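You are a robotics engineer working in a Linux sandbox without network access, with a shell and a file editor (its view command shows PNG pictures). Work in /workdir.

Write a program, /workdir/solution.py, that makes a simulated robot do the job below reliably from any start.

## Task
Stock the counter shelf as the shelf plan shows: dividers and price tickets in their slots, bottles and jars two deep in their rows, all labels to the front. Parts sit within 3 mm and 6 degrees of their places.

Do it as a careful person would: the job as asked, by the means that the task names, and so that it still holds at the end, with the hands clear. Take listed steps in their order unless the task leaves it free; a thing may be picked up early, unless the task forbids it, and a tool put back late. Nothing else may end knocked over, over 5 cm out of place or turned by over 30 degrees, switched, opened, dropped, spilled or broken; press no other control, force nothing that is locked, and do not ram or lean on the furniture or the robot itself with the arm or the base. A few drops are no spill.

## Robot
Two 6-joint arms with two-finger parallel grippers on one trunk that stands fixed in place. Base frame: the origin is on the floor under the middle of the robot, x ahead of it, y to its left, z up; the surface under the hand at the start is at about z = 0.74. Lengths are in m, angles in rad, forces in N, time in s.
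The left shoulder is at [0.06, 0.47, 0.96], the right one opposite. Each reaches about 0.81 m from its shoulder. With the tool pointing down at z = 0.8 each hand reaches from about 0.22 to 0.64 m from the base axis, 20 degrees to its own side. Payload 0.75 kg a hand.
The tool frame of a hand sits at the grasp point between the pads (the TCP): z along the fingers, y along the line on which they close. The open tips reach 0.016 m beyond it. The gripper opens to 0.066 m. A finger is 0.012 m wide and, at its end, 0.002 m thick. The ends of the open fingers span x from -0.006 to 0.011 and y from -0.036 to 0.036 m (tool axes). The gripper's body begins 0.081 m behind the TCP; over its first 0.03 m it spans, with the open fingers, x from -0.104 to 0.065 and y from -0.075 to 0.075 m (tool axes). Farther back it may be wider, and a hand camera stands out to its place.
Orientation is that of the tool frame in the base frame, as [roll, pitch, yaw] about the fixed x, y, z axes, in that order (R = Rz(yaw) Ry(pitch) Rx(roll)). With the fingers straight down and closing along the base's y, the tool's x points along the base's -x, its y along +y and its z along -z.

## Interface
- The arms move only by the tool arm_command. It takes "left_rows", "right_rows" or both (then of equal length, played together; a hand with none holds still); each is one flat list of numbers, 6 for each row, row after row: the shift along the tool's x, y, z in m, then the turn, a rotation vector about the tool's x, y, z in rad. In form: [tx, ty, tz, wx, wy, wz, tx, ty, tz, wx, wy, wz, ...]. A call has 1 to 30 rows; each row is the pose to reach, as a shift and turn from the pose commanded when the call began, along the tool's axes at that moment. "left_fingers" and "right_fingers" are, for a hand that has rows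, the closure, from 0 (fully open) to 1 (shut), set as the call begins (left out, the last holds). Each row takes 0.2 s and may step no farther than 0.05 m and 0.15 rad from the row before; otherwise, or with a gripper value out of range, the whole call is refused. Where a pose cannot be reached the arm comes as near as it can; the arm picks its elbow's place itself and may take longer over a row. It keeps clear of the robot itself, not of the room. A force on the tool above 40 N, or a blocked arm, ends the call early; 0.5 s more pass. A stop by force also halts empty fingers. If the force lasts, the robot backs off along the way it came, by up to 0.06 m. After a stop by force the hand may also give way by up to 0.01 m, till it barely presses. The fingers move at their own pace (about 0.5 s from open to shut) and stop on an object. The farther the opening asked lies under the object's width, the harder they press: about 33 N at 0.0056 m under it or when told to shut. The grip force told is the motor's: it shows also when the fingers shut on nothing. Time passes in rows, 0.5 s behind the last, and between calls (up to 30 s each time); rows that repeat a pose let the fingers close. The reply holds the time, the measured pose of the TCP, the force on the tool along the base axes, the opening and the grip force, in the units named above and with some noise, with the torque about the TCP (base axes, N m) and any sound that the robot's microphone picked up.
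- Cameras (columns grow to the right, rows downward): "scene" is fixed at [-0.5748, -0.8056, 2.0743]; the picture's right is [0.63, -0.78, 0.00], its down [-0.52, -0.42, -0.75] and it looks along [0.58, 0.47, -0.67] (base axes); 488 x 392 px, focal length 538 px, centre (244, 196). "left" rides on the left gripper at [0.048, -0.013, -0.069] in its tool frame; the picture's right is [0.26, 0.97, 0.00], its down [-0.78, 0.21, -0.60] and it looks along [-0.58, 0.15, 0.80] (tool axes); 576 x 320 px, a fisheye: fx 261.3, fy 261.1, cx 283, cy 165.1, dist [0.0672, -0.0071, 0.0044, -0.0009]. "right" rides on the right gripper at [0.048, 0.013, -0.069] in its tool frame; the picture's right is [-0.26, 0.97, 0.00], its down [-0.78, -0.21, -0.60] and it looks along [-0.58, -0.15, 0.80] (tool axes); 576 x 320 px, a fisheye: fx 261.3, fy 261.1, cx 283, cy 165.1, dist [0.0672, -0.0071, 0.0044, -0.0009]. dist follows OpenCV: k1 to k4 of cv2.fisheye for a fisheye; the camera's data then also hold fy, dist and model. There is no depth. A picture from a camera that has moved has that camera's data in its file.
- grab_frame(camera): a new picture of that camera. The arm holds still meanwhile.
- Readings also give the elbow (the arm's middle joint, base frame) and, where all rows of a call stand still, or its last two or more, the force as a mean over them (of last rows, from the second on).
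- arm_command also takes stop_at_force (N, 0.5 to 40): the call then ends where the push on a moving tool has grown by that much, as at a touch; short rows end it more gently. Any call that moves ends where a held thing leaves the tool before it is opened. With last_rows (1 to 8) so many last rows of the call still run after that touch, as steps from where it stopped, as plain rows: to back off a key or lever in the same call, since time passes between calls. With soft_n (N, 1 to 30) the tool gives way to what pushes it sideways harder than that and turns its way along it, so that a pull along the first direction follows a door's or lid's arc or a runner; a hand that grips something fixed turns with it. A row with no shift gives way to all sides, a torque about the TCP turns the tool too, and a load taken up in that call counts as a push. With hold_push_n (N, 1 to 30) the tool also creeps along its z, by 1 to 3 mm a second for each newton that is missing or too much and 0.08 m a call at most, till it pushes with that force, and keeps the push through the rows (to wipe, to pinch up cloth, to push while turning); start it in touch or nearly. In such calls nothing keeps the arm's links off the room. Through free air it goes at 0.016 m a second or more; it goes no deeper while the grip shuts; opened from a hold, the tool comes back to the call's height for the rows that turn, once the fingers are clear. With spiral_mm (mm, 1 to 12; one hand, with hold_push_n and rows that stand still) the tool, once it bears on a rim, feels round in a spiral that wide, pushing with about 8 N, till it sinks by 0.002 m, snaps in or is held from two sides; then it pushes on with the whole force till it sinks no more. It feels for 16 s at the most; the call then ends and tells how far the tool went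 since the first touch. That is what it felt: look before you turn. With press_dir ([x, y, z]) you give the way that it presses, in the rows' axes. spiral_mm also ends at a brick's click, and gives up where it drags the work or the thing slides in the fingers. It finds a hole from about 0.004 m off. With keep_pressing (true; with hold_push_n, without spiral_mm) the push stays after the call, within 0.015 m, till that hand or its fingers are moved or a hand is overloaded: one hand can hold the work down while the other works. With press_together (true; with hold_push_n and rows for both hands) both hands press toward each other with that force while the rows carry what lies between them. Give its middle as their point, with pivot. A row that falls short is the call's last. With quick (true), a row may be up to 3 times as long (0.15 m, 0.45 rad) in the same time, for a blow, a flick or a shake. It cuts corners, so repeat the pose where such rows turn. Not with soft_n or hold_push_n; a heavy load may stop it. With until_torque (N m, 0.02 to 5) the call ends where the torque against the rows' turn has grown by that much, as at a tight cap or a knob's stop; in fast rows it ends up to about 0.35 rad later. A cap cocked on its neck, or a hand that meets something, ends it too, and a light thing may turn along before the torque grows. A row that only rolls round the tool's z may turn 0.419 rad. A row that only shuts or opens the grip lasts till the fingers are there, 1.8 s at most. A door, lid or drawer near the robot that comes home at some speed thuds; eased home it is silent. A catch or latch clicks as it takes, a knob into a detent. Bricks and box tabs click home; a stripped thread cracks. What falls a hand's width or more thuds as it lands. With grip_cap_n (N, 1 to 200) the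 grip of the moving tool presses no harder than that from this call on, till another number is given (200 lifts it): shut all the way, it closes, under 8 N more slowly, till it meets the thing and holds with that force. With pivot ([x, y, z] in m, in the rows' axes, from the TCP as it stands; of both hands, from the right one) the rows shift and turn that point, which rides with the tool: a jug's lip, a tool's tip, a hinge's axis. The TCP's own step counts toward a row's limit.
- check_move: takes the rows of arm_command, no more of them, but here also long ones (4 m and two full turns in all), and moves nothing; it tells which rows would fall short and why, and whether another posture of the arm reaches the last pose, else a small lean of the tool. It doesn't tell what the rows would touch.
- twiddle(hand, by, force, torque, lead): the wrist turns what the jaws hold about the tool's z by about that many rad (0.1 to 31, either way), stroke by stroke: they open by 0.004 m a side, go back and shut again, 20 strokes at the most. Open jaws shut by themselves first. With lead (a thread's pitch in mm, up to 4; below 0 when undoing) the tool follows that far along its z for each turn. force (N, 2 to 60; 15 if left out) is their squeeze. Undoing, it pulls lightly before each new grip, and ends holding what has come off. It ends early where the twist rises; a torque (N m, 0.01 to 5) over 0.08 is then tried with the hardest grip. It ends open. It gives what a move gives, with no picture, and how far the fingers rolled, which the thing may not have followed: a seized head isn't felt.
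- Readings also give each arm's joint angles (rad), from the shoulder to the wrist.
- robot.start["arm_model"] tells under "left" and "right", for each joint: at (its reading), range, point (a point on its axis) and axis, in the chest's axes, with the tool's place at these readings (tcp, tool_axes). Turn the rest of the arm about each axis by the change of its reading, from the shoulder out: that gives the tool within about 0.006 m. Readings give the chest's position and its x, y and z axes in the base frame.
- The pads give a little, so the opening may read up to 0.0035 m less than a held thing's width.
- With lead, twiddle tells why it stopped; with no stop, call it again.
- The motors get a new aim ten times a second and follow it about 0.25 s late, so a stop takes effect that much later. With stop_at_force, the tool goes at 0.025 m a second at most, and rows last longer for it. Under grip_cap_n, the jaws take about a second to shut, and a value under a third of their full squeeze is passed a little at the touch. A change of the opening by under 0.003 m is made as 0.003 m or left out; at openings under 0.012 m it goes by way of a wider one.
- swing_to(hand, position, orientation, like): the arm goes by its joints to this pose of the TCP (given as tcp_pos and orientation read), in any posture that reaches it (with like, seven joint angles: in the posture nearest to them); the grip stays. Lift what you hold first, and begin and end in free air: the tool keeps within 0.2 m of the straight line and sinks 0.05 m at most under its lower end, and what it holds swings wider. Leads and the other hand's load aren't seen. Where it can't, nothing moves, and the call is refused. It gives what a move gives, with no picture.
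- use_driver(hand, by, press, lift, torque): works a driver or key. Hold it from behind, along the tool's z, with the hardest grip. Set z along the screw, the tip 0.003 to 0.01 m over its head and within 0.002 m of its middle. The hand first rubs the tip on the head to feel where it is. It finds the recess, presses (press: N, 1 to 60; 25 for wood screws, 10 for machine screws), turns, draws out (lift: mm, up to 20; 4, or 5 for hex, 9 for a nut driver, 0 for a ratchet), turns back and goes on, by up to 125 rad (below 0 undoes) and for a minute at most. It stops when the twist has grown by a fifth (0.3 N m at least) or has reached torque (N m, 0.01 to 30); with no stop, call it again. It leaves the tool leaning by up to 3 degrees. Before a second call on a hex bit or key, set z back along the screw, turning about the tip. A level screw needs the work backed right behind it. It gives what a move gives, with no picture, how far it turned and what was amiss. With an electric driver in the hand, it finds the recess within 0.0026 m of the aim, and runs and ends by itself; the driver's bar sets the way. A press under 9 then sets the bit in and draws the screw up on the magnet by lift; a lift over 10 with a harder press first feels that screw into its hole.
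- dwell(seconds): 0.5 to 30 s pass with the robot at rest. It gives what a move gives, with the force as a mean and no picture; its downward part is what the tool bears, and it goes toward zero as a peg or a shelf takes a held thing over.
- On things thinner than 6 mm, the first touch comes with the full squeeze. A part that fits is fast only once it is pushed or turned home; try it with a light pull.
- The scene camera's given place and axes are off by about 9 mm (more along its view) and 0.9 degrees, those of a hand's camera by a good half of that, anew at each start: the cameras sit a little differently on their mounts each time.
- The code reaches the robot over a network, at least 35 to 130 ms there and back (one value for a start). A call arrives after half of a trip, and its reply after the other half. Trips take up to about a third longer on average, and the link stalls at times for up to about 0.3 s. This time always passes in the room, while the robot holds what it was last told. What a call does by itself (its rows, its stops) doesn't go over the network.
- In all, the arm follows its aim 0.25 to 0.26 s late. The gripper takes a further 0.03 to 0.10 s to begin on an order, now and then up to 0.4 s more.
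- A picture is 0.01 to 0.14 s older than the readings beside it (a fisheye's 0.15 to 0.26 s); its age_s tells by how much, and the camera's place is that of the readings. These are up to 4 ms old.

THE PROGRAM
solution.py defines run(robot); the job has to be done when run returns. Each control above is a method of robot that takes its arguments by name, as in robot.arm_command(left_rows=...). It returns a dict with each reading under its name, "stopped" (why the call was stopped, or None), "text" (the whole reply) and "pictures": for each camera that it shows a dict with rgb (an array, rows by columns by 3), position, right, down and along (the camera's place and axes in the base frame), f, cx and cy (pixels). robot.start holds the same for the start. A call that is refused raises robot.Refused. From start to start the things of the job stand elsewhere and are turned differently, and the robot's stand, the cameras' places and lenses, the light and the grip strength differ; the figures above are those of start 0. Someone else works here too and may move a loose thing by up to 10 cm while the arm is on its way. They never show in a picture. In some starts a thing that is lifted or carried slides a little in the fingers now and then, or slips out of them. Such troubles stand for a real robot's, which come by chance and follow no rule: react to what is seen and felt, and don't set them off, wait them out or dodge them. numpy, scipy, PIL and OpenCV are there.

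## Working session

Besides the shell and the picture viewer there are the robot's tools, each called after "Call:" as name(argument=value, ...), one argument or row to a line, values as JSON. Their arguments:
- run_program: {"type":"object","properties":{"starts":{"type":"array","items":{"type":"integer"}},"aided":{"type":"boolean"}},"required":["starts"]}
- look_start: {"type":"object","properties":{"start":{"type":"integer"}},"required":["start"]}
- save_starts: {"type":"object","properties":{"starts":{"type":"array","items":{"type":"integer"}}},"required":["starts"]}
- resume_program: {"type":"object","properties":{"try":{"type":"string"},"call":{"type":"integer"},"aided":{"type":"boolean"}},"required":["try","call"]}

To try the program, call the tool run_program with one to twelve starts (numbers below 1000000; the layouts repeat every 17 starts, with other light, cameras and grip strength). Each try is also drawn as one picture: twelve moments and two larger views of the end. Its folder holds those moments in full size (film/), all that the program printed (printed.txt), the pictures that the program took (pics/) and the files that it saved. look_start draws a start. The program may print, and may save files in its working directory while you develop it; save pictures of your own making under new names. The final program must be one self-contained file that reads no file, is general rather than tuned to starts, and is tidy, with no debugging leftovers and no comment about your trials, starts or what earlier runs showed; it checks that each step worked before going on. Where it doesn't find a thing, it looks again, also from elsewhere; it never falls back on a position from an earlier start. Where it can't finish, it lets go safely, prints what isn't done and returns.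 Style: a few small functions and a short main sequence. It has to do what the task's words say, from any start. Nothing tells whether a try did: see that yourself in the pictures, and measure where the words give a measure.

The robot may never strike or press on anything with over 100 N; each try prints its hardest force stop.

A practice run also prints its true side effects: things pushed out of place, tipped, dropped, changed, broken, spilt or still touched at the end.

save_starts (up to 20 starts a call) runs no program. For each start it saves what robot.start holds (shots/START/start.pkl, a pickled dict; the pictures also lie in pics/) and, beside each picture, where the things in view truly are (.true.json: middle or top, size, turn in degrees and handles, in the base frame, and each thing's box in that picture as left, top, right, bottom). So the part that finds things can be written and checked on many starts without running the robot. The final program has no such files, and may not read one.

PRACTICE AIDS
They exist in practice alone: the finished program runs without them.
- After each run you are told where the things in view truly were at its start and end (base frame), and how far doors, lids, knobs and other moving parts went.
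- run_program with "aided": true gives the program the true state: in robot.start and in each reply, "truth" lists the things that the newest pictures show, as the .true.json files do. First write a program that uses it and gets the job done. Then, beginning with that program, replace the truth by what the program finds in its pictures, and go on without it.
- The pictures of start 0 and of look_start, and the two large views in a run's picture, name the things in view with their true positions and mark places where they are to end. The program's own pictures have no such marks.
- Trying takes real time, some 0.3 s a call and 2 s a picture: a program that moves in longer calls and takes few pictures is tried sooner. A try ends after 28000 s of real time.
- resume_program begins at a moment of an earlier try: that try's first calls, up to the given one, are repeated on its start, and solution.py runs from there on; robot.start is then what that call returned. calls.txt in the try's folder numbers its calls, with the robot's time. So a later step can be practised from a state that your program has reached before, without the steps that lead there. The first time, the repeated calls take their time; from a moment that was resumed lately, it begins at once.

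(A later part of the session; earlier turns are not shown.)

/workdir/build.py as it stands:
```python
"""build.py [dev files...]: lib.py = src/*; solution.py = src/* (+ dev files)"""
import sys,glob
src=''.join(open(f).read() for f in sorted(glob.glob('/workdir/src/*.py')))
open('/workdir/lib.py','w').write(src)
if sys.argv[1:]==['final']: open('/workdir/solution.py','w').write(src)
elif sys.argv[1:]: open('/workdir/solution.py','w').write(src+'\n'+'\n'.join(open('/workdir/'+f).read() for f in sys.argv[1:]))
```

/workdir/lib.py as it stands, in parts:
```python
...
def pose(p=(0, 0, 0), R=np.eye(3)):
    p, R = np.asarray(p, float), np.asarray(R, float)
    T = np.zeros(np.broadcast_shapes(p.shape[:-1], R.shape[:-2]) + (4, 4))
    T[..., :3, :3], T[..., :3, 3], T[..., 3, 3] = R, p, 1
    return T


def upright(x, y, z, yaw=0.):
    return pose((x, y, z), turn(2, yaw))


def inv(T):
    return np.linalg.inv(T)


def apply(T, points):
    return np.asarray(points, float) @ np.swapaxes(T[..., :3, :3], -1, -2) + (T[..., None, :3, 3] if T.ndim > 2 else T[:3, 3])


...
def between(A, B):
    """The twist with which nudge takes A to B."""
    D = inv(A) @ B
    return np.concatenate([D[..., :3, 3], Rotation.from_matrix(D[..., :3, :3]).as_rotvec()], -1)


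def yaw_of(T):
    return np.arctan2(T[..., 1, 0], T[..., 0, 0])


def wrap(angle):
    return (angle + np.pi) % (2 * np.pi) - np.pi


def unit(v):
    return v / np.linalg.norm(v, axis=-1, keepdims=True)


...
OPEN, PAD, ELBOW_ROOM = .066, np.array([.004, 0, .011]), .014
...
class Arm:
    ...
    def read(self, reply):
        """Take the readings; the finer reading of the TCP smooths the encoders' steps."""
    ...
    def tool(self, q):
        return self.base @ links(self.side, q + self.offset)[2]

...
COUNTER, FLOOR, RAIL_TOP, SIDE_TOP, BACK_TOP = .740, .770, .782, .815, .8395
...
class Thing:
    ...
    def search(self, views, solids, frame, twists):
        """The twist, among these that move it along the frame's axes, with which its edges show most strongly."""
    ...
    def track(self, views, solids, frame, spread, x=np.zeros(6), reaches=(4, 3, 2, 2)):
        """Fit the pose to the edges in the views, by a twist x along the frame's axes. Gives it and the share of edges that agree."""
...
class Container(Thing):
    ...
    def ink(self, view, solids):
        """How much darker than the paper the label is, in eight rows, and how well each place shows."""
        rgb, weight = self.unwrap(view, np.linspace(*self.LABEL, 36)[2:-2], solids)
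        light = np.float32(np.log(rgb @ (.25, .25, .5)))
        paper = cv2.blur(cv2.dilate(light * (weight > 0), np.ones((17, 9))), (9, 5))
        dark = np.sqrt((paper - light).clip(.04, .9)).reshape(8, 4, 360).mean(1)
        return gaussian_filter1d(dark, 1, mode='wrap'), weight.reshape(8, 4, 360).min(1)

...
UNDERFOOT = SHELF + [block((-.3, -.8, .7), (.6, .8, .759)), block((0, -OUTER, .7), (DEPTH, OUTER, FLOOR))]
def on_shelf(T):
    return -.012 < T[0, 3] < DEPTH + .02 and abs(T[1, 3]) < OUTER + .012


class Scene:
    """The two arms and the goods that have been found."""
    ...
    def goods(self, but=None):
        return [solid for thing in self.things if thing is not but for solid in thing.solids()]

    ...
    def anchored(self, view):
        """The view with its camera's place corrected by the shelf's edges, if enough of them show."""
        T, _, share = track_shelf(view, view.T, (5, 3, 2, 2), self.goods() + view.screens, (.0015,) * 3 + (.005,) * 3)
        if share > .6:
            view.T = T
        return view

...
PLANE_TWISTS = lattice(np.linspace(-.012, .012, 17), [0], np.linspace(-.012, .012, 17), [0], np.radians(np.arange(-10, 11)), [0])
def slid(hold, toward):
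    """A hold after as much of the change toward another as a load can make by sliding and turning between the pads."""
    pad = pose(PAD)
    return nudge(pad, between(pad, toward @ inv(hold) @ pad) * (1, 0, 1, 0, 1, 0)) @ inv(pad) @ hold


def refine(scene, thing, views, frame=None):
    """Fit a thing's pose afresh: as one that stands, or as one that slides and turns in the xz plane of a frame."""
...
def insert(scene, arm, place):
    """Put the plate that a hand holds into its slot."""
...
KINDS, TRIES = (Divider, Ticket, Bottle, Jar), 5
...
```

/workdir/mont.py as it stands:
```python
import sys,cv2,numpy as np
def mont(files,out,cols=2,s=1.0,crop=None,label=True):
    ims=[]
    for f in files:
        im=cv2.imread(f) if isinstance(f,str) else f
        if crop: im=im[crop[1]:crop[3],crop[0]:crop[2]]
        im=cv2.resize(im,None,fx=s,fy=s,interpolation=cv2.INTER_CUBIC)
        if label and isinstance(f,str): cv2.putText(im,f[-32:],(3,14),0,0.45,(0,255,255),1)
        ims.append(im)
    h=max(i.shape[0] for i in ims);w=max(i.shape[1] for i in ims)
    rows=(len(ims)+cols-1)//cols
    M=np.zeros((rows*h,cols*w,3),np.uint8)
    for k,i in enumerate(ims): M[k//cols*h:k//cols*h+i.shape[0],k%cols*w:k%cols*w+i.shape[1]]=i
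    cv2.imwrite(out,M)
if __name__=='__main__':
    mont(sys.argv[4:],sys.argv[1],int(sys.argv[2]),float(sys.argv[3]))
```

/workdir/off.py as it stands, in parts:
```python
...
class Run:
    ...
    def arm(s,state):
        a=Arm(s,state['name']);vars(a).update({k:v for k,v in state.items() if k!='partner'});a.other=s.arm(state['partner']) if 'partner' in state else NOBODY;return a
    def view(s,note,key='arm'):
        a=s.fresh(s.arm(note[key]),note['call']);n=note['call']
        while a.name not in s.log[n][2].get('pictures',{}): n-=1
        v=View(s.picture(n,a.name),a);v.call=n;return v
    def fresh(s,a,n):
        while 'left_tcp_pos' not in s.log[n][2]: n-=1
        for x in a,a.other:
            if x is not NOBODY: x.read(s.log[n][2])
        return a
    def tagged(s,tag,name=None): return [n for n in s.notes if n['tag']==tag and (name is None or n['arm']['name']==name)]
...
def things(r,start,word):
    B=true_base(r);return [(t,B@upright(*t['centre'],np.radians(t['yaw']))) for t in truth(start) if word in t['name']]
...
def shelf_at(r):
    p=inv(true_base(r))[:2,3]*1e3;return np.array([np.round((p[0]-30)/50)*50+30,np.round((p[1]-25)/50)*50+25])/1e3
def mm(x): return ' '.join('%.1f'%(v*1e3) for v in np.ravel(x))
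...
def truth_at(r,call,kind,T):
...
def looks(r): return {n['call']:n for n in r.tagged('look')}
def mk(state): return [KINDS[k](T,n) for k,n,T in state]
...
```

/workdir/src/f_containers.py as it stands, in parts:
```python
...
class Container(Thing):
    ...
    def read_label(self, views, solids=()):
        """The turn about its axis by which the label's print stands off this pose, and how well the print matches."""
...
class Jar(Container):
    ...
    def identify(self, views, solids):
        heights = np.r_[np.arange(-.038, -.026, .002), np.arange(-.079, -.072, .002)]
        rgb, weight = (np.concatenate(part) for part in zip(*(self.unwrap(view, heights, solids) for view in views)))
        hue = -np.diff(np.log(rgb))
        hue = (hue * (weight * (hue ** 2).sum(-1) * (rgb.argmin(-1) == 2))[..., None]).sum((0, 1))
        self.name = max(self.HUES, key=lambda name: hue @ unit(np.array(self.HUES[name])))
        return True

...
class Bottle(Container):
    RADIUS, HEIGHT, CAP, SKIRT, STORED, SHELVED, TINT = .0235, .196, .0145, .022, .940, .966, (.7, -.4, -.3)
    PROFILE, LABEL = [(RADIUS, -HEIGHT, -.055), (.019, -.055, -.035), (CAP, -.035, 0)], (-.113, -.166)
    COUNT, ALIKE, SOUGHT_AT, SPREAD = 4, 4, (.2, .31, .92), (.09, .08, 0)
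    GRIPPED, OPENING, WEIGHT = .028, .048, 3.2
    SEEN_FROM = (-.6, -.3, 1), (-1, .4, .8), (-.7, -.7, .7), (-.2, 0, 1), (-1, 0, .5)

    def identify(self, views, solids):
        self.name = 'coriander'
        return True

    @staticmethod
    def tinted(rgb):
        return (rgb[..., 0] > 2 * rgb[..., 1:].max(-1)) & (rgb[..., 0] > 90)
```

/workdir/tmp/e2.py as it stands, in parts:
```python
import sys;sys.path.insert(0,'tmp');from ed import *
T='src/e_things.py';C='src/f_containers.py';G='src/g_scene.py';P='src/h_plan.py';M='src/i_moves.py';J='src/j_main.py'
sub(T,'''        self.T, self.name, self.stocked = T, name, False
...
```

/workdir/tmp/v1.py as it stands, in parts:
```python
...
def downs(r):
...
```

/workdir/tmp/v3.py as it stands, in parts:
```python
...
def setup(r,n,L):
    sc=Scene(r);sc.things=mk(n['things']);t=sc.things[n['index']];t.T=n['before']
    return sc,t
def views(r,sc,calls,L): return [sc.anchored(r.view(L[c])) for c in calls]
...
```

```bash
cd /workdir && export OMP_NUM_THREADS=1 OPENBLAS_NUM_THREADS=1 && cat > tmp/v4.py <<'E'
"standing fits vs truth for several geometry settings"
import sys;sys.path.insert(0,'/workdir');sys.path.insert(0,'/workdir/tmp')
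from off import *
import lib
def load(d):
    r=Run(d);L=looks(r);out=[]
    for n in r.tagged('refine'):
        if n['kind'] in('Bottle','Jar') and n['why'] in('take','set_down','look_closely') and n['share']>.5:
            tr=truth_at(r,n['call'],n['kind'],n['after'])
            if not tr or np.linalg.norm(tr[0])>.006 or tr[2].get('tilt',0)>1: continue
            sc=Scene(r);sc.things=mk(n['things']);t=sc.things[n['index']];V=[r.view(L[c]) for c in n['views']]
            if n['why']=='set_down': V=[sc.anchored(v) for v in V]
            out.append((n['why'],sc,t,n['after'],V,np.array(tr[2]['centre'])-(*r.shelf,0)))
    return out
def job(d):
    D=load(d);out=[]
    for setting in SET:
        for k,v in setting.items(): setattr(K,k,v)
        for why,sc,t,T,V,P in D:
            if type(t) is not K: continue
            t.T=upright(*T[:2,3],K.SHELVED if on_shelf(T) else K.STORED,yaw_of(T));solids=UNDERFOOT+sc.goods(t)
            for nm,vs in [(why,V)]+([('obs',V[:1]),('own',V[1:])] if why=='set_down' else []):
                T1,share=t.track(vs,solids,t.T,t.STANDING);e=apply(T1,(0,0,-K.HEIGHT/2))-P;a=unit((P-vs[-1].T[:3,3])*(1,1,0))
                out.append((str(setting),nm,[e@a,e@np.cross(Z,a),e[2],share/1e3,e[0],e[1]]))
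    return out
K=KINDS[sys.argv[1]];SET=eval(sys.argv[2])
if __name__=='__main__':
    from multiprocessing import Pool
    R=sum(Pool(2).map(job,sorted(glob.glob('/workdir/runs/018*'))),[])
    for s in SET:
        print(s)
        for why in 'look_closely','take','set_down','obs','own':
            v=np.array([x for a,b,x in R if a==str(s) and b==why]);print('   %-12s'%why,len(v),'away,aside,z,share,x,y',mm(v.mean(0)[:3]),'%.2f'%(v.mean(0)[3]*1e3),mm(v.mean(0)[4:]),' sd',mm(v.std(0)))
E
time python3 tmp/v4.py Bottle "[dict(CAP=c,SKIRT=s) for c in(.0145,.0148,.0151) for s in(.022,.0226)]"; python3 tmp/v4.py Jar "[dict(CAP=c,SKIRT=s) for c in(.026,.0263) for s in(.021,)]"
```

```text
{'CAP': 0.0145, 'SKIRT': 0.022}
   look_closely 17 away,aside,z,share,x,y -0.6 0.3 0.9 0.88 -0.6 0.2  sd 0.9 0.4 0.4 0.0 1.0 0.3
   take         45 away,aside,z,share,x,y -0.9 -0.1 1.3 0.87 -0.8 0.1  sd 0.9 0.6 0.5 0.1 0.9 0.8
   set_down     40 away,aside,z,share,x,y -0.3 -0.2 0.1 0.81 -0.5 -0.2  sd 0.7 0.4 0.5 0.1 0.6 0.5
   obs          40 away,aside,z,share,x,y -0.4 0.1 0.1 0.87 -0.6 -0.2  sd 0.5 0.7 0.5 0.1 0.6 0.6
   own          40 away,aside,z,share,x,y -1.4 -0.2 1.1 0.91 -1.2 0.2  sd 0.6 0.4 0.4 0.0 0.5 0.8
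{'CAP': 0.0145, 'SKIRT': 0.0226}
   look_closely 17 away,aside,z,share,x,y -0.8 0.2 1.2 0.88 -0.8 0.3  sd 0.8 0.4 0.4 0.1 0.9 0.3
   take         45 away,aside,z,share,x,y -0.2 -0.1 1.0 0.89 -0.2 -0.1  sd 0.8 0.6 0.5 0.1 0.8 0.6
   set_down     40 away,aside,z,share,x,y -0.3 -0.2 0.3 0.82 -0.4 -0.2  sd 0.7 0.4 0.5 0.1 0.6 0.4
   obs          40 away,aside,z,share,x,y -0.6 0.1 0.3 0.88 -0.7 -0.2  sd 0.6 0.7 0.6 0.1 0.6 0.6
   own          40 away,aside,z,share,x,y -0.5 -0.2 0.8 0.90 -0.5 -0.1  sd 0.6 0.4 0.4 0.1 0.4 0.6
{'CAP': 0.0148, 'SKIRT': 0.022}
   look_closely 17 away,aside,z,share,x,y -0.4 0.3 0.8 0.88 -0.4 0.3  sd 0.9 0.4 0.4 0.0 0.9 0.3
   take         45 away,aside,z,share,x,y 0.3 -0.0 0.4 0.87 0.1 -0.3  sd 0.8 0.6 0.5 0.1 0.8 0.6
   set_down     40 away,aside,z,share,x,y -0.2 -0.2 0.0 0.83 -0.3 -0.1  sd 0.7 0.4 0.5 0.1 0.6 0.5
   obs          40 away,aside,z,share,x,y -0.3 0.1 -0.0 0.87 -0.5 -0.1  sd 0.5 0.7 0.5 0.1 0.6 0.6
   own          40 away,aside,z,share,x,y -0.1 -0.2 0.2 0.89 -0.2 -0.2  sd 0.6 0.4 0.5 0.1 0.5 0.5
{'CAP': 0.0148, 'SKIRT': 0.0226}
   look_closely 17 away,aside,z,share,x,y -0.6 0.3 1.1 0.87 -0.6 0.3  sd 0.9 0.4 0.4 0.0 0.9 0.3
   take         45 away,aside,z,share,x,y 0.9 -0.0 0.2 0.89 0.7 -0.4  sd 0.7 0.7 0.5 0.1 0.7 0.8
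   set_down     40 away,aside,z,share,x,y -0.2 -0.2 0.1 0.81 -0.3 -0.1  sd 0.7 0.4 0.4 0.1 0.6 0.5
   obs          40 away,aside,z,share,x,y -0.5 0.1 0.3 0.86 -0.6 -0.2  sd 0.6 0.7 0.6 0.1 0.6 0.6
   own          40 away,aside,z,share,x,y 0.7 -0.2 -0.0 0.93 0.5 -0.4  sd 0.6 0.4 0.5 0.1 0.5 0.7
{'CAP': 0.0151, 'SKIRT': 0.022}
   look_closely 17 away,aside,z,share,x,y -0.4 0.3 0.8 0.84 -0.4 0.3  sd 0.9 0.4 0.4 0.1 0.9 0.4
   take         45 away,aside,z,share,x,y 1.5 -0.0 -0.3 0.86 1.1 -0.6  sd 0.8 0.6 0.6 0.1 0.8 1.0
   set_down     40 away,aside,z,share,x,y -0.1 -0.2 -0.0 0.78 -0.2 -0.1  sd 0.7 0.4 0.5 0.1 0.6 0.5
   obs          40 away,aside,z,share,x,y -0.2 0.1 -0.1 0.86 -0.4 -0.0  sd 0.6 0.7 0.5 0.1 0.6 0.6
   own          40 away,aside,z,share,x,y 1.1 -0.2 -0.6 0.87 0.8 -0.5  sd 0.5 0.4 0.6 0.1 0.5 0.8
{'CAP': 0.0151, 'SKIRT': 0.0226}
   look_closely 17 away,aside,z,share,x,y -0.6 0.3 1.1 0.84 -0.6 0.3  sd 0.9 0.4 0.5 0.1 0.9 0.4
   take         45 away,aside,z,share,x,y 2.1 -0.0 -0.7 0.87 1.6 -0.7  sd 0.7 0.7 0.5 0.1 0.8 1.3
   set_down     40 away,aside,z,share,x,y -0.1 -0.2 0.1 0.76 -0.2 -0.2  sd 0.7 0.4 0.5 0.1 0.6 0.5
   obs          40 away,aside,z,share,x,y -0.4 0.1 0.2 0.85 -0.5 -0.1  sd 0.6 0.7 0.5 0.1 0.6 0.6
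   own          40 away,aside,z,share,x,y 1.9 -0.2 -0.8 0.88 1.5 -0.7  sd 0.6 0.4 0.6 0.1 0.7 1.1
{'CAP': 0.026, 'SKIRT': 0.021}
   look_closely 16 away,aside,z,share,x,y 0.7 -0.3 0.3 0.84 0.6 -0.3  sd 1.1 0.8 0.7 0.1 1.0 0.8
   take         25 away,aside,z,share,x,y 0.3 -0.1 0.1 0.86 0.2 -0.1  sd 0.8 0.7 0.7 0.0 1.0 0.5
   set_down     23 away,aside,z,share,x,y 0.1 -0.0 0.7 0.81 0.1 -0.0  sd 0.6 0.5 0.6 0.1 0.5 0.6
   obs          23 away,aside,z,share,x,y 1.6 -0.3 -0.3 0.86 0.9 -1.3  sd 1.4 0.5 0.3 0.1 1.2 0.9
   own          23 away,aside,z,share,x,y 0.3 0.0 0.5 0.86 0.3 0.1  sd 0.6 0.6 0.6 0.1 0.5 0.7
{'CAP': 0.0263, 'SKIRT': 0.021}
   look_closely 16 away,aside,z,share,x,y 1.2 -0.3 -0.0 0.83 1.1 -0.4  sd 1.1 0.8 0.7 0.1 1.1 0.8
   take         25 away,aside,z,share,x,y 1.0 -0.1 -0.6 0.87 0.8 -0.0  sd 0.9 0.7 0.7 0.0 1.2 0.6
   set_down     23 away,aside,z,share,x,y 0.3 -0.0 0.4 0.77 0.3 0.0  sd 0.6 0.5 0.5 0.1 0.5 0.6
   obs          23 away,aside,z,share,x,y 2.1 -0.3 -0.6 0.87 1.3 -1.6  sd 1.4 0.5 0.3 0.1 1.2 0.9
   own          23 away,aside,z,share,x,y 0.8 0.0 -0.1 0.87 0.8 0.2  sd 0.7 0.6 0.7 0.1 0.6 0.7
real	0m35.567s
user	0m58.555s
sys	0m0.910s
```

```bash
cd /workdir && export OMP_NUM_THREADS=1 OPENBLAS_NUM_THREADS=1 && cat > tmp/v5.py <<'E'
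import sys;sys.path.insert(0,'/workdir');sys.path.insert(0,'/workdir/tmp')
from off import *
from v1 import downs
R=[]
for d in sorted(glob.glob('/workdir/runs/018*')):
    r=Run(d);sh=shelf_at(r)
    for m in downs(r):
        k=KINDS[m['kind']];arm=r.arm(m['settle']['arm']);h1=arm.hold;h0=m['ins']['holder']['hold']
        land=truth_at(r,m['end']['call'],m['kind'],m['end']['after'])
        if np.linalg.norm(land[0])>.02: continue
        P=np.array(land[2]['centre'])-(*sh,0);foot=lambda q,h=h0:apply(arm.tool(q)@h,(0,0,-k.HEIGHT))
        F=np.array([foot(arm.q)]+[foot(f['q']) for f in m['fol']]);G=np.array([foot(arm.target)]+[foot(f['target']) for f in m['fol']])
        zs=[truth_at(r,f['call'],m['kind'],arm.tool(f['q'])@h0)[2]['centre'][2]-k.HEIGHT/2-FLOOR for f in m['fol']]
        first=min(next((i for i,z in enumerate(zs) if z<.0006),len(zs)-1)+1,len(F)-1)
        # goal: where the arc meets the floor level of the last steps
        g=G[first]+(G[1]-G[0])*(F[first,2]-G[first,2])/(G[1,2]-G[0,2])
        R.append((m['kind'],np.r_[(P-F[first-1])[:2],(P-F[first])[:2],(P-F[-1])[:2],(F[first]-g)[:2],(F[-1]-F[first])[:2],F[-1,2]-FLOOR,m['settle']['miss'][:2]]))
        if m['kind']=='Bottle' and sys.argv[1:]: print(d[-2:],m['call'],first,' | '.join(mm(f-P*(1,1,0)-Z*FLOOR) for f in F))
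print('land-before contact | land-contact | land-end | contact-goal | end-contact | z | settle miss')
for k in 'Bottle','Jar':
    v=np.array([x for kk,x in R if kk==k]);print(k,len(v),'\n mean',mm(np.mean(v,0)),'\n sd  ',mm(np.std(v,0)))
E
python3 tmp/v5.py v | cut -c1-170
```

```text
37 368 2 -1.7 -0.8 4.0 | -1.1 -1.2 2.7 | -1.0 -0.7 1.8 | -1.0 -0.8 1.8
37 398 2 -0.5 0.4 3.5 | -1.7 0.0 1.6 | -2.0 -0.2 1.0 | -1.5 -0.3 1.0 | -1.3 -0.3 1.1
37 456 4 1.6 0.3 11.3 | -0.2 -1.1 6.6 | -1.6 0.4 2.8 | -1.9 0.7 1.7 | -2.0 0.8 1.2 | -2.1 0.8 1.2 | -2.2 0.6 1.2 | -1.8 0.1 1.1
37 488 1 -0.8 -3.3 5.5 | -1.1 -1.5 1.2 | -0.9 -1.1 1.3 | -1.0 -1.2 1.2 | -0.9 -1.2 1.2
37 520 2 -0.4 1.0 8.2 | -1.6 0.9 4.9 | -1.6 1.1 3.6 | -1.4 1.0 3.6 | -1.3 1.0 3.7
37 552 2 0.6 -0.8 7.5 | -1.0 -0.4 2.9 | -0.6 -0.6 1.9 | -1.5 -0.0 1.8 | -1.2 -0.2 1.9
37 580 3 0.2 -0.0 10.1 | -2.4 1.1 4.0 | -2.6 1.3 3.7 | -2.2 1.6 2.0 | -1.2 1.1 1.7 | -1.1 1.2 1.8 | -0.9 1.1 1.8
37 614 2 -0.3 -0.7 6.1 | -1.3 0.5 1.6 | -1.6 1.0 0.6 | -1.3 1.3 0.6 | -1.0 1.0 0.7
37 645 2 -0.4 1.4 5.6 | -0.9 0.4 3.6 | -1.3 0.6 1.1 | -1.2 1.0 1.1 | -1.2 1.0 1.1
37 675 2 0.2 -2.6 7.8 | -0.5 -0.9 3.0 | -0.1 -0.1 1.5 | -1.3 0.2 1.5 | -1.5 0.5 1.4 | -1.5 0.4 1.4
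37 705 5 2.0 -3.5 11.2 | 1.6 -0.6 7.0 | 1.3 -0.1 5.9 | -0.9 0.3 2.6 | -1.0 0.7 1.4 | -0.4 0.9 0.8 | -0.5 0.6 0.8 | -0.4 0.6 0.8
38 452 1 -1.1 1.0 7.1 | -2.2 1.5 1.9 | -2.3 0.9 1.8 | -1.8 0.6 1.9 | -1.6 0.5 1.8
38 484 2 -2.1 1.1 6.7 | -2.5 0.1 3.3 | -2.7 -1.2 2.1 | -2.3 -1.6 2.1 | -1.3 -1.4 1.8
38 517 2 -1.7 -1.9 6.9 | -1.0 -1.2 3.6 | -1.1 -1.1 1.5 | -1.7 -0.6 1.4 | -1.6 -0.7 1.3
38 547 1 2.4 3.3 3.2 | -1.1 0.5 2.1 | -1.0 -0.1 2.2 | -0.9 -0.0 2.1
38 576 1 -2.4 -0.1 6.1 | -2.4 0.0 2.7 | -1.5 -0.8 2.8 | -1.2 -0.9 2.8
38 604 2 0.2 -0.2 9.2 | 0.4 -0.5 5.7 | 0.7 -0.4 3.5 | -0.2 -0.1 3.3 | -0.3 -0.4 3.2
38 634 2 -2.9 -2.9 6.4 | -1.8 -0.1 3.1 | -1.6 0.4 1.9 | -1.6 0.1 2.0
38 664 2 -4.5 0.5 4.6 | -3.3 -0.4 3.8 | -2.9 -0.8 2.3 | -2.5 -1.1 2.3
38 690 2 -2.5 1.1 5.6 | -2.1 0.9 1.8 | -2.5 1.8 1.1 | -2.6 1.7 0.8 | -2.6 1.7 0.8
38 721 2 -1.3 0.7 4.3 | -1.4 -0.2 2.1 | -1.1 -0.4 1.7 | -1.3 -0.4 1.6 | -1.2 -0.4 1.6
38 753 1 -4.2 1.6 3.5 | -3.7 -1.0 0.6 | -3.5 -0.8 0.6 | -2.3 0.4 0.6
38 783 1 -3.3 -0.3 4.9 | -3.1 -0.6 1.5 | -2.2 -0.0 1.4 | -2.4 -0.3 1.4
38 811 1 -1.6 0.8 8.4 | -1.8 0.3 7.2
38 836 1 -0.6 -0.4 5.5 | -1.2 -1.8 1.6 | -1.2 -1.2 1.6 | -0.8 -1.1 1.5
38 865 2 -1.6 0.9 4.2 | -1.5 0.9 1.4 | -1.7 0.5 0.9 | -1.7 0.5 1.0
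42 328 2 -0.9 -0.7 7.8 | -1.7 1.0 2.6 | -1.9 1.5 1.8 | -1.2 0.6 1.7 | -1.9 0.7 1.8 | -1.7 0.7 1.8
42 358 2 -1.4 -1.2 5.9 | -1.9 -0.4 2.8 | -1.7 0.5 1.9 | -1.3 0.3 1.9 | -1.5 0.4 1.9
42 387 2 0.3 -0.6 5.2 | -1.8 -0.3 2.3 | -2.1 -0.1 1.6 | -1.2 -0.7 1.5
42 415 2 0.4 2.6 6.3 | 0.1 2.9 3.5 | -1.1 3.1 1.2 | -0.4 2.3 1.2 | 0.3 1.6 1.4
42 442 2 0.3 0.9 6.5 | -0.0 1.6 2.4 | -1.0 1.5 1.4 | -0.9 1.4 1.5 | -0.6 0.6 1.4
42 468 2 -1.1 -0.2 6.1 | -0.4 0.4 5.4 | 0.6 0.0 5.1
42 497 5 3.1 1.7 9.1 | 0.7 2.5 3.3 | 0.5 2.3 3.2 | -0.1 1.8 2.3 | 0.5 1.6 1.9 | -0.3 2.0 1.2 | -0.1 2.0 1.2
42 525 2 -0.9 1.5 6.8 | -0.3 1.3 3.3 | -1.0 1.7 1.7 | -1.0 1.5 1.7 | -0.2 0.5 1.8
42 551 3 -0.6 -0.2 7.0 | -0.2 -0.3 3.2 | -0.5 0.1 1.9 | 0.2 0.1 1.6 | -0.6 0.2 1.6
42 585 1 3.0 3.4 7.0 | 1.8 2.9 2.0 | 2.1 2.4 2.0 | 1.6 2.0 1.9 | 1.5 1.7 1.9
47 324 1 -1.4 1.2 6.7 | -2.9 2.6 2.2 | -2.9 2.5 2.2 | -2.6 2.6 2.2 | -1.4 1.7 2.2
47 354 2 -3.6 -1.9 3.3 | -2.0 -0.1 3.0 | -2.2 0.4 1.3 | -2.3 0.7 1.3
47 386 2 -1.6 1.3 6.2 | -0.5 1.2 3.2 | -1.3 2.1 1.1 | -1.0 1.8 1.0 | -0.8 1.6 1.0
land-before contact | land-contact | land-end | contact-goal | end-contact | z | settle miss
Bottle 39 
 mean 1.2 -0.5 1.4 -0.5 1.1 -0.3 0.6 -0.2 0.3 -0.2 1.9 0.1 0.1 
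 sd   1.3 1.2 1.1 1.2 0.8 0.9 0.9 0.8 0.6 0.6 1.2 0.6 0.9
Jar 23 
 mean -0.6 -0.3 0.3 0.2 -0.2 -0.1 -0.2 -0.2 0.5 0.3 0.9 -0.1 -0.3 
 sd   1.3 1.1 0.9 0.8 0.8 0.6 0.8 0.5 0.6 0.5 1.0 0.4 0.5
```

```bash
cd /workdir && export OMP_NUM_THREADS=1 OPENBLAS_NUM_THREADS=1 && cp -r src tmp/src_018 && python3 - <<'E'
import sys;sys.path.insert(0,'tmp');from ed import *
sub('src/f_containers.py',".0235, .196, .0145, .022,",".0235, .196, .0148, .022,")
E
python3 build.py >/dev/null
cat > tmp/v6.py <<'E'
"in-hand fit variants"
import sys;sys.path.insert(0,'/workdir');sys.path.insert(0,'/workdir/tmp')
from off import *
from v1 import downs
from v3 import setup,views
def job(d):
    r=Run(d);sh=shelf_at(r);L=looks(r);out=[]
    for m in downs(r):
        k=KINDS[m['kind']];n=m['ins'];tk=[x for x in r.tagged('refine') if x['why']=='take' and x['call']<n['call']][-1]
        sc,t=setup(r,tk,L);refine(sc,t,[r.view(L[c]) for c in tk['views']]);T1=t.T
        arm=r.arm(n['holder']);c=next(i for i in range(tk['call'],n['call']) if r.log[i][1].get(arm.name+'_fingers')==1);arm.read(r.log[c][2]);h0=slid(arm.hold,inv(arm.T)@T1)
        sc,t=setup(r,n,L);arm=r.fresh(arm,n['call']);sc.arms=arm,arm.other;arm.load=t;arm.hold=h0;t.T=arm.T@h0
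        land=truth_at(r,m['end']['call'],m['kind'],m['end']['after'])
        if np.linalg.norm(land[0])>.02: continue
        P=np.array(land[2]['centre'])-(*sh,0);q2=m['fol'][-1]['q'];foot=lambda h:apply(arm.tool(q2)@h,(0,0,-k.HEIGHT))
        V=views(r,sc,n['views'],L);solids=UNDERFOOT+sc.goods(t);fr=arm.T@pose(PAD);x=t.search(V,solids,fr,PLANE_TWISTS);row=[(P-foot(h0))[:2]];sh_=[];ch=[]
        for spread,x0 in ((.004,.0005,.004,.005,.08,.005),x),((.004,.0015,.004,.02,.08,.001),x),((.001,.0005,.001,.003,.004,.002),np.zeros(6)),((.0003,.0003,.0003,.001,.001,.001),np.zeros(6)):
            T,s=t.track(V,solids,fr,spread,x0);h=slid(h0,inv(arm.T)@T);row.append((P-foot(h))[:2]);sh_.append(s)
            ch.append((np.linalg.norm(foot(h)-foot(h0)),np.linalg.norm((h-h0)[:3,3])))
        t.identify(V,solids);a,s=t.read_label(V,solids);tr=truth_at(r,n['call'],m['kind'],t.T)
        out.append((m['kind'],d[-2:],m['call'],np.r_[np.ravel(row),foot(h0)[2]-FLOOR],sh_,ch[0],(tr[1],tr[1]+np.degrees(a),s)))
    return out
if __name__=='__main__':
    from multiprocessing import Pool
    R=sum(Pool(2).map(job,sorted(glob.glob('/workdir/runs/018*'))),[])
    for k in 'Bottle','Jar':
        v=np.array([x[3] for x in R if x[0]==k]);print(k,len(v),'kinematic | plate-like | old+slid | tight | fixed | z\n mean',mm(np.mean(v,0)),'\n sd  ',mm(np.std(v,0)))
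        print(' share min/10%/median',np.percentile([x[4] for x in R if x[0]==k],(0,10,50),axis=0).round(2).tolist())
        print(' change foot',mm(sorted(x[5][0] for x in R if x[0]==k)[::-1][:12]),' top',mm(sorted(x[5][1] for x in R if x[0]==k)[::-1][:12]))
        print(' yaw err before',[round(x[6][0]) for x in R if x[0]==k],'\n after',[round(x[6][1]) for x in R if x[0]==k],'min score %.2f'%min(x[6][2] for x in R if x[0]==k))
E
python3 tmp/v6.py; grep -h . /dev/null; python3 - <<'E'
from off import *
for d in sorted(glob.glob('runs/018*')):
    r=Run(d[5:]);print(d[-2:],' '.join(n['text'][6:].replace('True','+').replace('False','-').replace(' ','') for n in r.tagged('say') if n['text'].startswith('slide')))
E
```

```text
Bottle 39 kinematic | plate-like | old+slid | tight | fixed | z
 mean 0.2 0.1 0.5 0.1 0.6 0.1 0.4 0.1 0.2 0.1 1.0 
 sd   0.7 0.9 1.1 0.9 1.3 0.9 1.0 0.9 0.8 0.8 1.2
 share min/10%/median [[0.53, 0.55, 0.56, 0.43], [0.63, 0.63, 0.64, 0.57], [0.75, 0.77, 0.76, 0.76]]
 change foot 2.8 2.6 2.3 2.3 2.2 2.1 2.1 1.8 1.8 1.8 1.5 1.4  top 2.6 2.0 1.8 1.7 1.7 1.6 1.5 1.4 1.3 1.2 0.9 0.8
 yaw err before [-5, -1, 89, -3, -4, -3, 1, -1, -1, -2, -1, 0, -1, 0, -3, -1, -2, -1, 0, 0, 0, 0, 0, 0, 0, 0, -2, -1, 1, -1, -1, 0, 0, -1, -2, 131, -1, 0, 0] 
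 after [-2, -2, -1, -2, -2, -4, -1, 1, 1, -2, -1, -2, -1, -3, -7, -4, -5, -6, -5, 1, 1, 1, 1, 0, 1, 1, -1, -3, -1, 5, -2, -1, -1, 3, -3, 2, -1, -1, -1] min score 0.76
Jar 23 kinematic | plate-like | old+slid | tight | fixed | z
 mean -0.2 -0.1 0.3 0.1 0.3 0.1 0.1 0.1 -0.2 -0.0 0.9 
 sd   0.8 0.6 0.7 0.6 0.7 0.6 0.6 0.6 0.6 0.6 1.0
 share min/10%/median [[0.6, 0.59, 0.55, 0.55], [0.64, 0.64, 0.61, 0.62], [0.8, 0.81, 0.8, 0.74]]
 change foot 2.0 1.8 1.8 1.6 1.6 1.4 1.3 1.3 1.3 1.3 1.2 1.1  top 2.0 1.8 1.7 1.1 1.1 0.9 0.9 0.9 0.8 0.8 0.7 0.7
 yaw err before [1, 0, 0, 0, 88, -4, 0, 0, 0, -8, 0, 1, 0, 1, 1, -2, 0, 0, 0, 0, 0, 0, 0] 
 after [1, 0, 1, -4, -3, -2, 3, 2, -2, 1, 1, 0, 1, 4, 1, 1, 0, 1, 1, 1, -1, -1, 0] min score 0.67
34 l+10 l+12 r+10 r+9 r-11 r-10 r-8
37 l+9 l+9 l+9 r+9 l+11 r+13 l+14 l+14 l+13
38 l+12 r+11 r+12 r+10 r+12 r+12 r+11 r+9 r-11 r+9
42 l+11 l+13 r+10 r+10 r+10 l+11 r+12 r+12
44 l+9 l+11 r+15 r+13 r+10 r+10 l+12 l-10 l+13
47 l+9 l+10 r+10 r+10 r+9 l+10 r+15 r+12
```

```bash
cd /workdir && export OMP_NUM_THREADS=1 OPENBLAS_NUM_THREADS=1 && cat > tmp/v7.py <<'E'
"label readings after release / in the tray, with fresh readings"
import sys;sys.path.insert(0,'/workdir');sys.path.insert(0,'/workdir/tmp')
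from off import *
from v3 import setup,views
def job(d):
    r=Run(d);L=looks(r);out=[]
    for n in r.tagged('refine'):
        if n['kind'] in('Bottle','Jar') and n['why'] in('set_down','look_closely'):
            sc,t=setup(r,n,L);V=views(r,sc,n['views'],L) if n['why']=='set_down' else [r.view(L[c]) for c in n['views']]
            try: refine(sc,t,V)
            except Trouble: continue
            tr=truth_at(r,n['call'],n['kind'],t.T)
            if not tr or np.linalg.norm(tr[0])>.006 or tr[2].get('tilt',0)>1: continue
            S=UNDERFOOT+sc.goods(t);t.identify(V,S);a,s=t.read_label(V,S);w=[int((t.ink(v,S)[1]>0).sum()) for v in V]
            out.append((n['kind'],n['why'],d[-2:],n['call'],np.degrees(wrap(np.radians(tr[1])+a)),s,w,t.name in tr[2]['name'],tr[1]))
    return out
if __name__=='__main__':
    from multiprocessing import Pool
    R=sum(Pool(2).map(job,sorted(glob.glob('/workdir/runs/'+sys.argv[1]))),[])
    for k in 'Bottle','Jar':
        for why in 'look_closely','set_down':
            v=[x for x in R if x[:2]==(k,why)];e=np.array([x[4] for x in v]);ok=abs(e)<10
            print(k,why,len(v),'err %.1f sd %.1f'%(e[ok].mean(),e[ok].std()),'score',np.percentile([x[5] for x in v],(0,10,50)).round(2))
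            if why=='set_down': p=np.array([x[8] for x in v]);p=p[abs(p)<10];print('   prior err %.1f sd %.1f'%(p.mean(),p.std()))
            for x in v:
                if abs(x[4])>3.5 or x[5]<.7 or not x[7]: print('    ',x[2],x[3],'%.0f %.2f'%x[4:6],x[6],x[7])
E
python3 tmp/v7.py '018*'
```

```text
Bottle look_closely 17 err -0.8 sd 0.9 score [0.9  0.92 0.95]
Bottle set_down 40 err -1.1 sd 0.9 score [0.68 0.76 0.86]
   prior err -0.9 sd 1.5
     38 634 -1 0.68 [429, 383] True
Jar look_closely 16 err 0.3 sd 0.5 score [0.84 0.85 0.91]
Jar set_down 25 err 0.7 sd 1.2 score [0.14 0.32 0.59]
   prior err -1.7 sd 2.4
     37 775 -2 0.66 [1118, 179] True
     37 806 1 0.55 [721, 211] True
     37 840 -103 0.46 [659, 198] True
     37 871 -114 0.14 [133, 217] True
     37 901 80 0.21 [242, 0] True
     37 952 1 0.49 [266, 0] True
     37 992 -1 0.53 [266, 542] True
     37 1021 65 0.42 [462, 0] True
     38 962 1 0.68 [712, 229] True
     38 995 3 0.63 [771, 293] True
     38 1058 -0 0.52 [1155, 152] True
     42 833 0 0.62 [675, 99] True
     42 863 0 0.54 [690, 84] True
     42 894 1 0.66 [646, 153] True
     42 927 1 0.34 [620, 298] True
     47 613 1 0.59 [705, 105] True
     47 641 4 0.49 [648, 0] True
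     47 672 0 0.32 [253, 247] True
```

```bash
cd /workdir && export OMP_NUM_THREADS=1 OPENBLAS_NUM_THREADS=1 && cat > tmp/v8.py <<'E'
"things whose true place changes while no hand works on them"
import sys;sys.path.insert(0,'/workdir')
from off import *
for d in sorted(sum([glob.glob('/workdir/runs/'+g) for g in sys.argv[1:]],[])):
    r=Run(d);sh=shelf_at(r);last=None;out=[]
    for n in [dict(call=0,T=np.eye(4),tag='x')]+[n for n in r.notes if n['tag'] in('move','moved')]:
        c=n['call']
        while not r.log[c][2].get('truth'): c-=1
        L=[(t['name'],np.array(t['centre'])-(*sh,0),t['yaw']) for t in r.log[c][2]['truth']]
        if last and len(L)==len(last):
            for a,b in zip(last,L):
                mine=n['tag']=='moved' and np.linalg.norm((a[1]-T0[:3,3])[:2])<.02
                if a[0]==b[0] and not mine and (np.linalg.norm(a[1]-b[1])>.0016 or abs(a[2]-b[2])>2): out.append('%d %s %s>%s %d'%(c,a[0].split()[-1][:3],mm(a[1][:2]),mm(b[1]-a[1]),b[2]-a[2]))
        last=L;T0=n['T']
    print(d[-11:],len(out),' | '.join(out[:7]).replace('.0',''))
E
python3 tmp/v8.py '018*' '017*'
cat > tmp/v9.py <<'E'
import sys;sys.path.insert(0,'/workdir');sys.path.insert(0,'/workdir/tmp')
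from off import *
for d in sorted(glob.glob('/workdir/runs/01[78]*')):
    r=Run(d);L=looks(r);s=[]
    for n in r.tagged('refine'):
        if n['why']=='take' and n['holder']:
            h=r.fresh(r.arm(n['holder']),n['call']);T=h.T@h.hold;s.append('%s %.2f %s'%(n['kind'][0],n['share'],mm(between(T,n['after'])[:3])))
    print(d[-11:],' | '.join(s))
E
python3 tmp/v9.py
```

```text
/017_start0 0 
017_start13 0 
/017_start3 0 
/017_start8 0 
018_start34 20 264 tic 13 -4>-1 -2 25 0 | 277 tic -111 26>1 2 32 0 | 282 tic -110 28>0 1 33 0 | 286 tic -193 -443>0 0 29 0 | 288 tic -194 -443>1 0 29 0 | 290 tic -194 -443>1 0 28 0 | 292 tic -194 -443>1 0 28 0
018_start37 7 901 bot 125 161>-1 -81 0 -1 | 901 bot 124 80>-69 80 0 0 | 901 bot 55 160>1 -79 0 1 | 921 bot 124 80>1 81 0 1 | 921 bot 55 160>69 -80 0 0 | 921 bot 56 81>-1 79 0 -1 | 970 jar 123 -156>-1 0 25 0
018_start38 1 452 bot 194 74>183 10 -171 31
018_start42 27 241 tic -102 -59>-2 1 0 0 | 629 bot 124 160>9 -15 0 -1 | 630 bot 81 172>0 0 31 0 | 635 bot 81 172>-2 0 -34 0 | 636 bot 79 172>2 0 33 0 | 641 bot 81 172>-3 0 -33 0 | 642 bot 78 172>2 0 33 0
018_start44 17 415 bot 148 75>-2 1 23 1 | 417 bot 146 76>-39 11 -51 0 | 419 bot 107 87>-1 2 15 0 | 437 div 90 120>0 0 0 -360 | 439 bot 136 75>-2 4 0 1 | 445 bot 139 83>-9 8 26 0 | 447 bot 129 91>-11 7 30 0
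018_start47 16 122 div -46 231>1 -2 0 0 | 440 bot 125 160>-2 -16 1 0 | 441 bot 123 144>4 8 0 0 | 441 bot 100 175>0 0 30 0 | 447 bot 127 152>-4 -7 0 0 | 447 bot 100 175>-2 2 -30 0 | 448 bot 123 145>4 7 0 0
/017_start0 D 0.69 -0.1 1.0 3.5 | D 0.79 0.2 0.7 3.2
017_start13 D 0.69 -0.3 -0.3 2.9 | D 0.75 -2.0 -0.3 0.5
/017_start3 
/017_start8 D 0.60 1.0 -0.2 -0.6 | D 0.77 -3.3 -0.2 -0.1
018_start34 D 0.68 -1.4 0.3 0.1 | D 0.72 -0.2 0.5 0.8 | T 0.35 -0.6 1.5 -4.8
018_start37 D 0.68 -0.6 0.1 -0.6
018_start38 D 0.71 -1.4 -0.2 -0.3 | D 0.78 -2.5 -0.2 0.4 | D 0.80 -2.8 -0.3 -2.6
018_start42 D 0.57 0.1 -0.2 0.0 | D 0.80 -1.6 -0.8 -2.5
018_start44 D 0.61 -0.3 1.3 2.1 | D 0.86 1.1 -0.9 -5.0 | D 0.72 -1.3 0.9 1.2 | D 0.74 -1.1 1.2 3.6 | T 0.88 -1.4 0.5 -3.2
018_start47 D 0.65 1.3 0.3 -0.4 | D 0.75 -2.1 -0.0 -2.6
```

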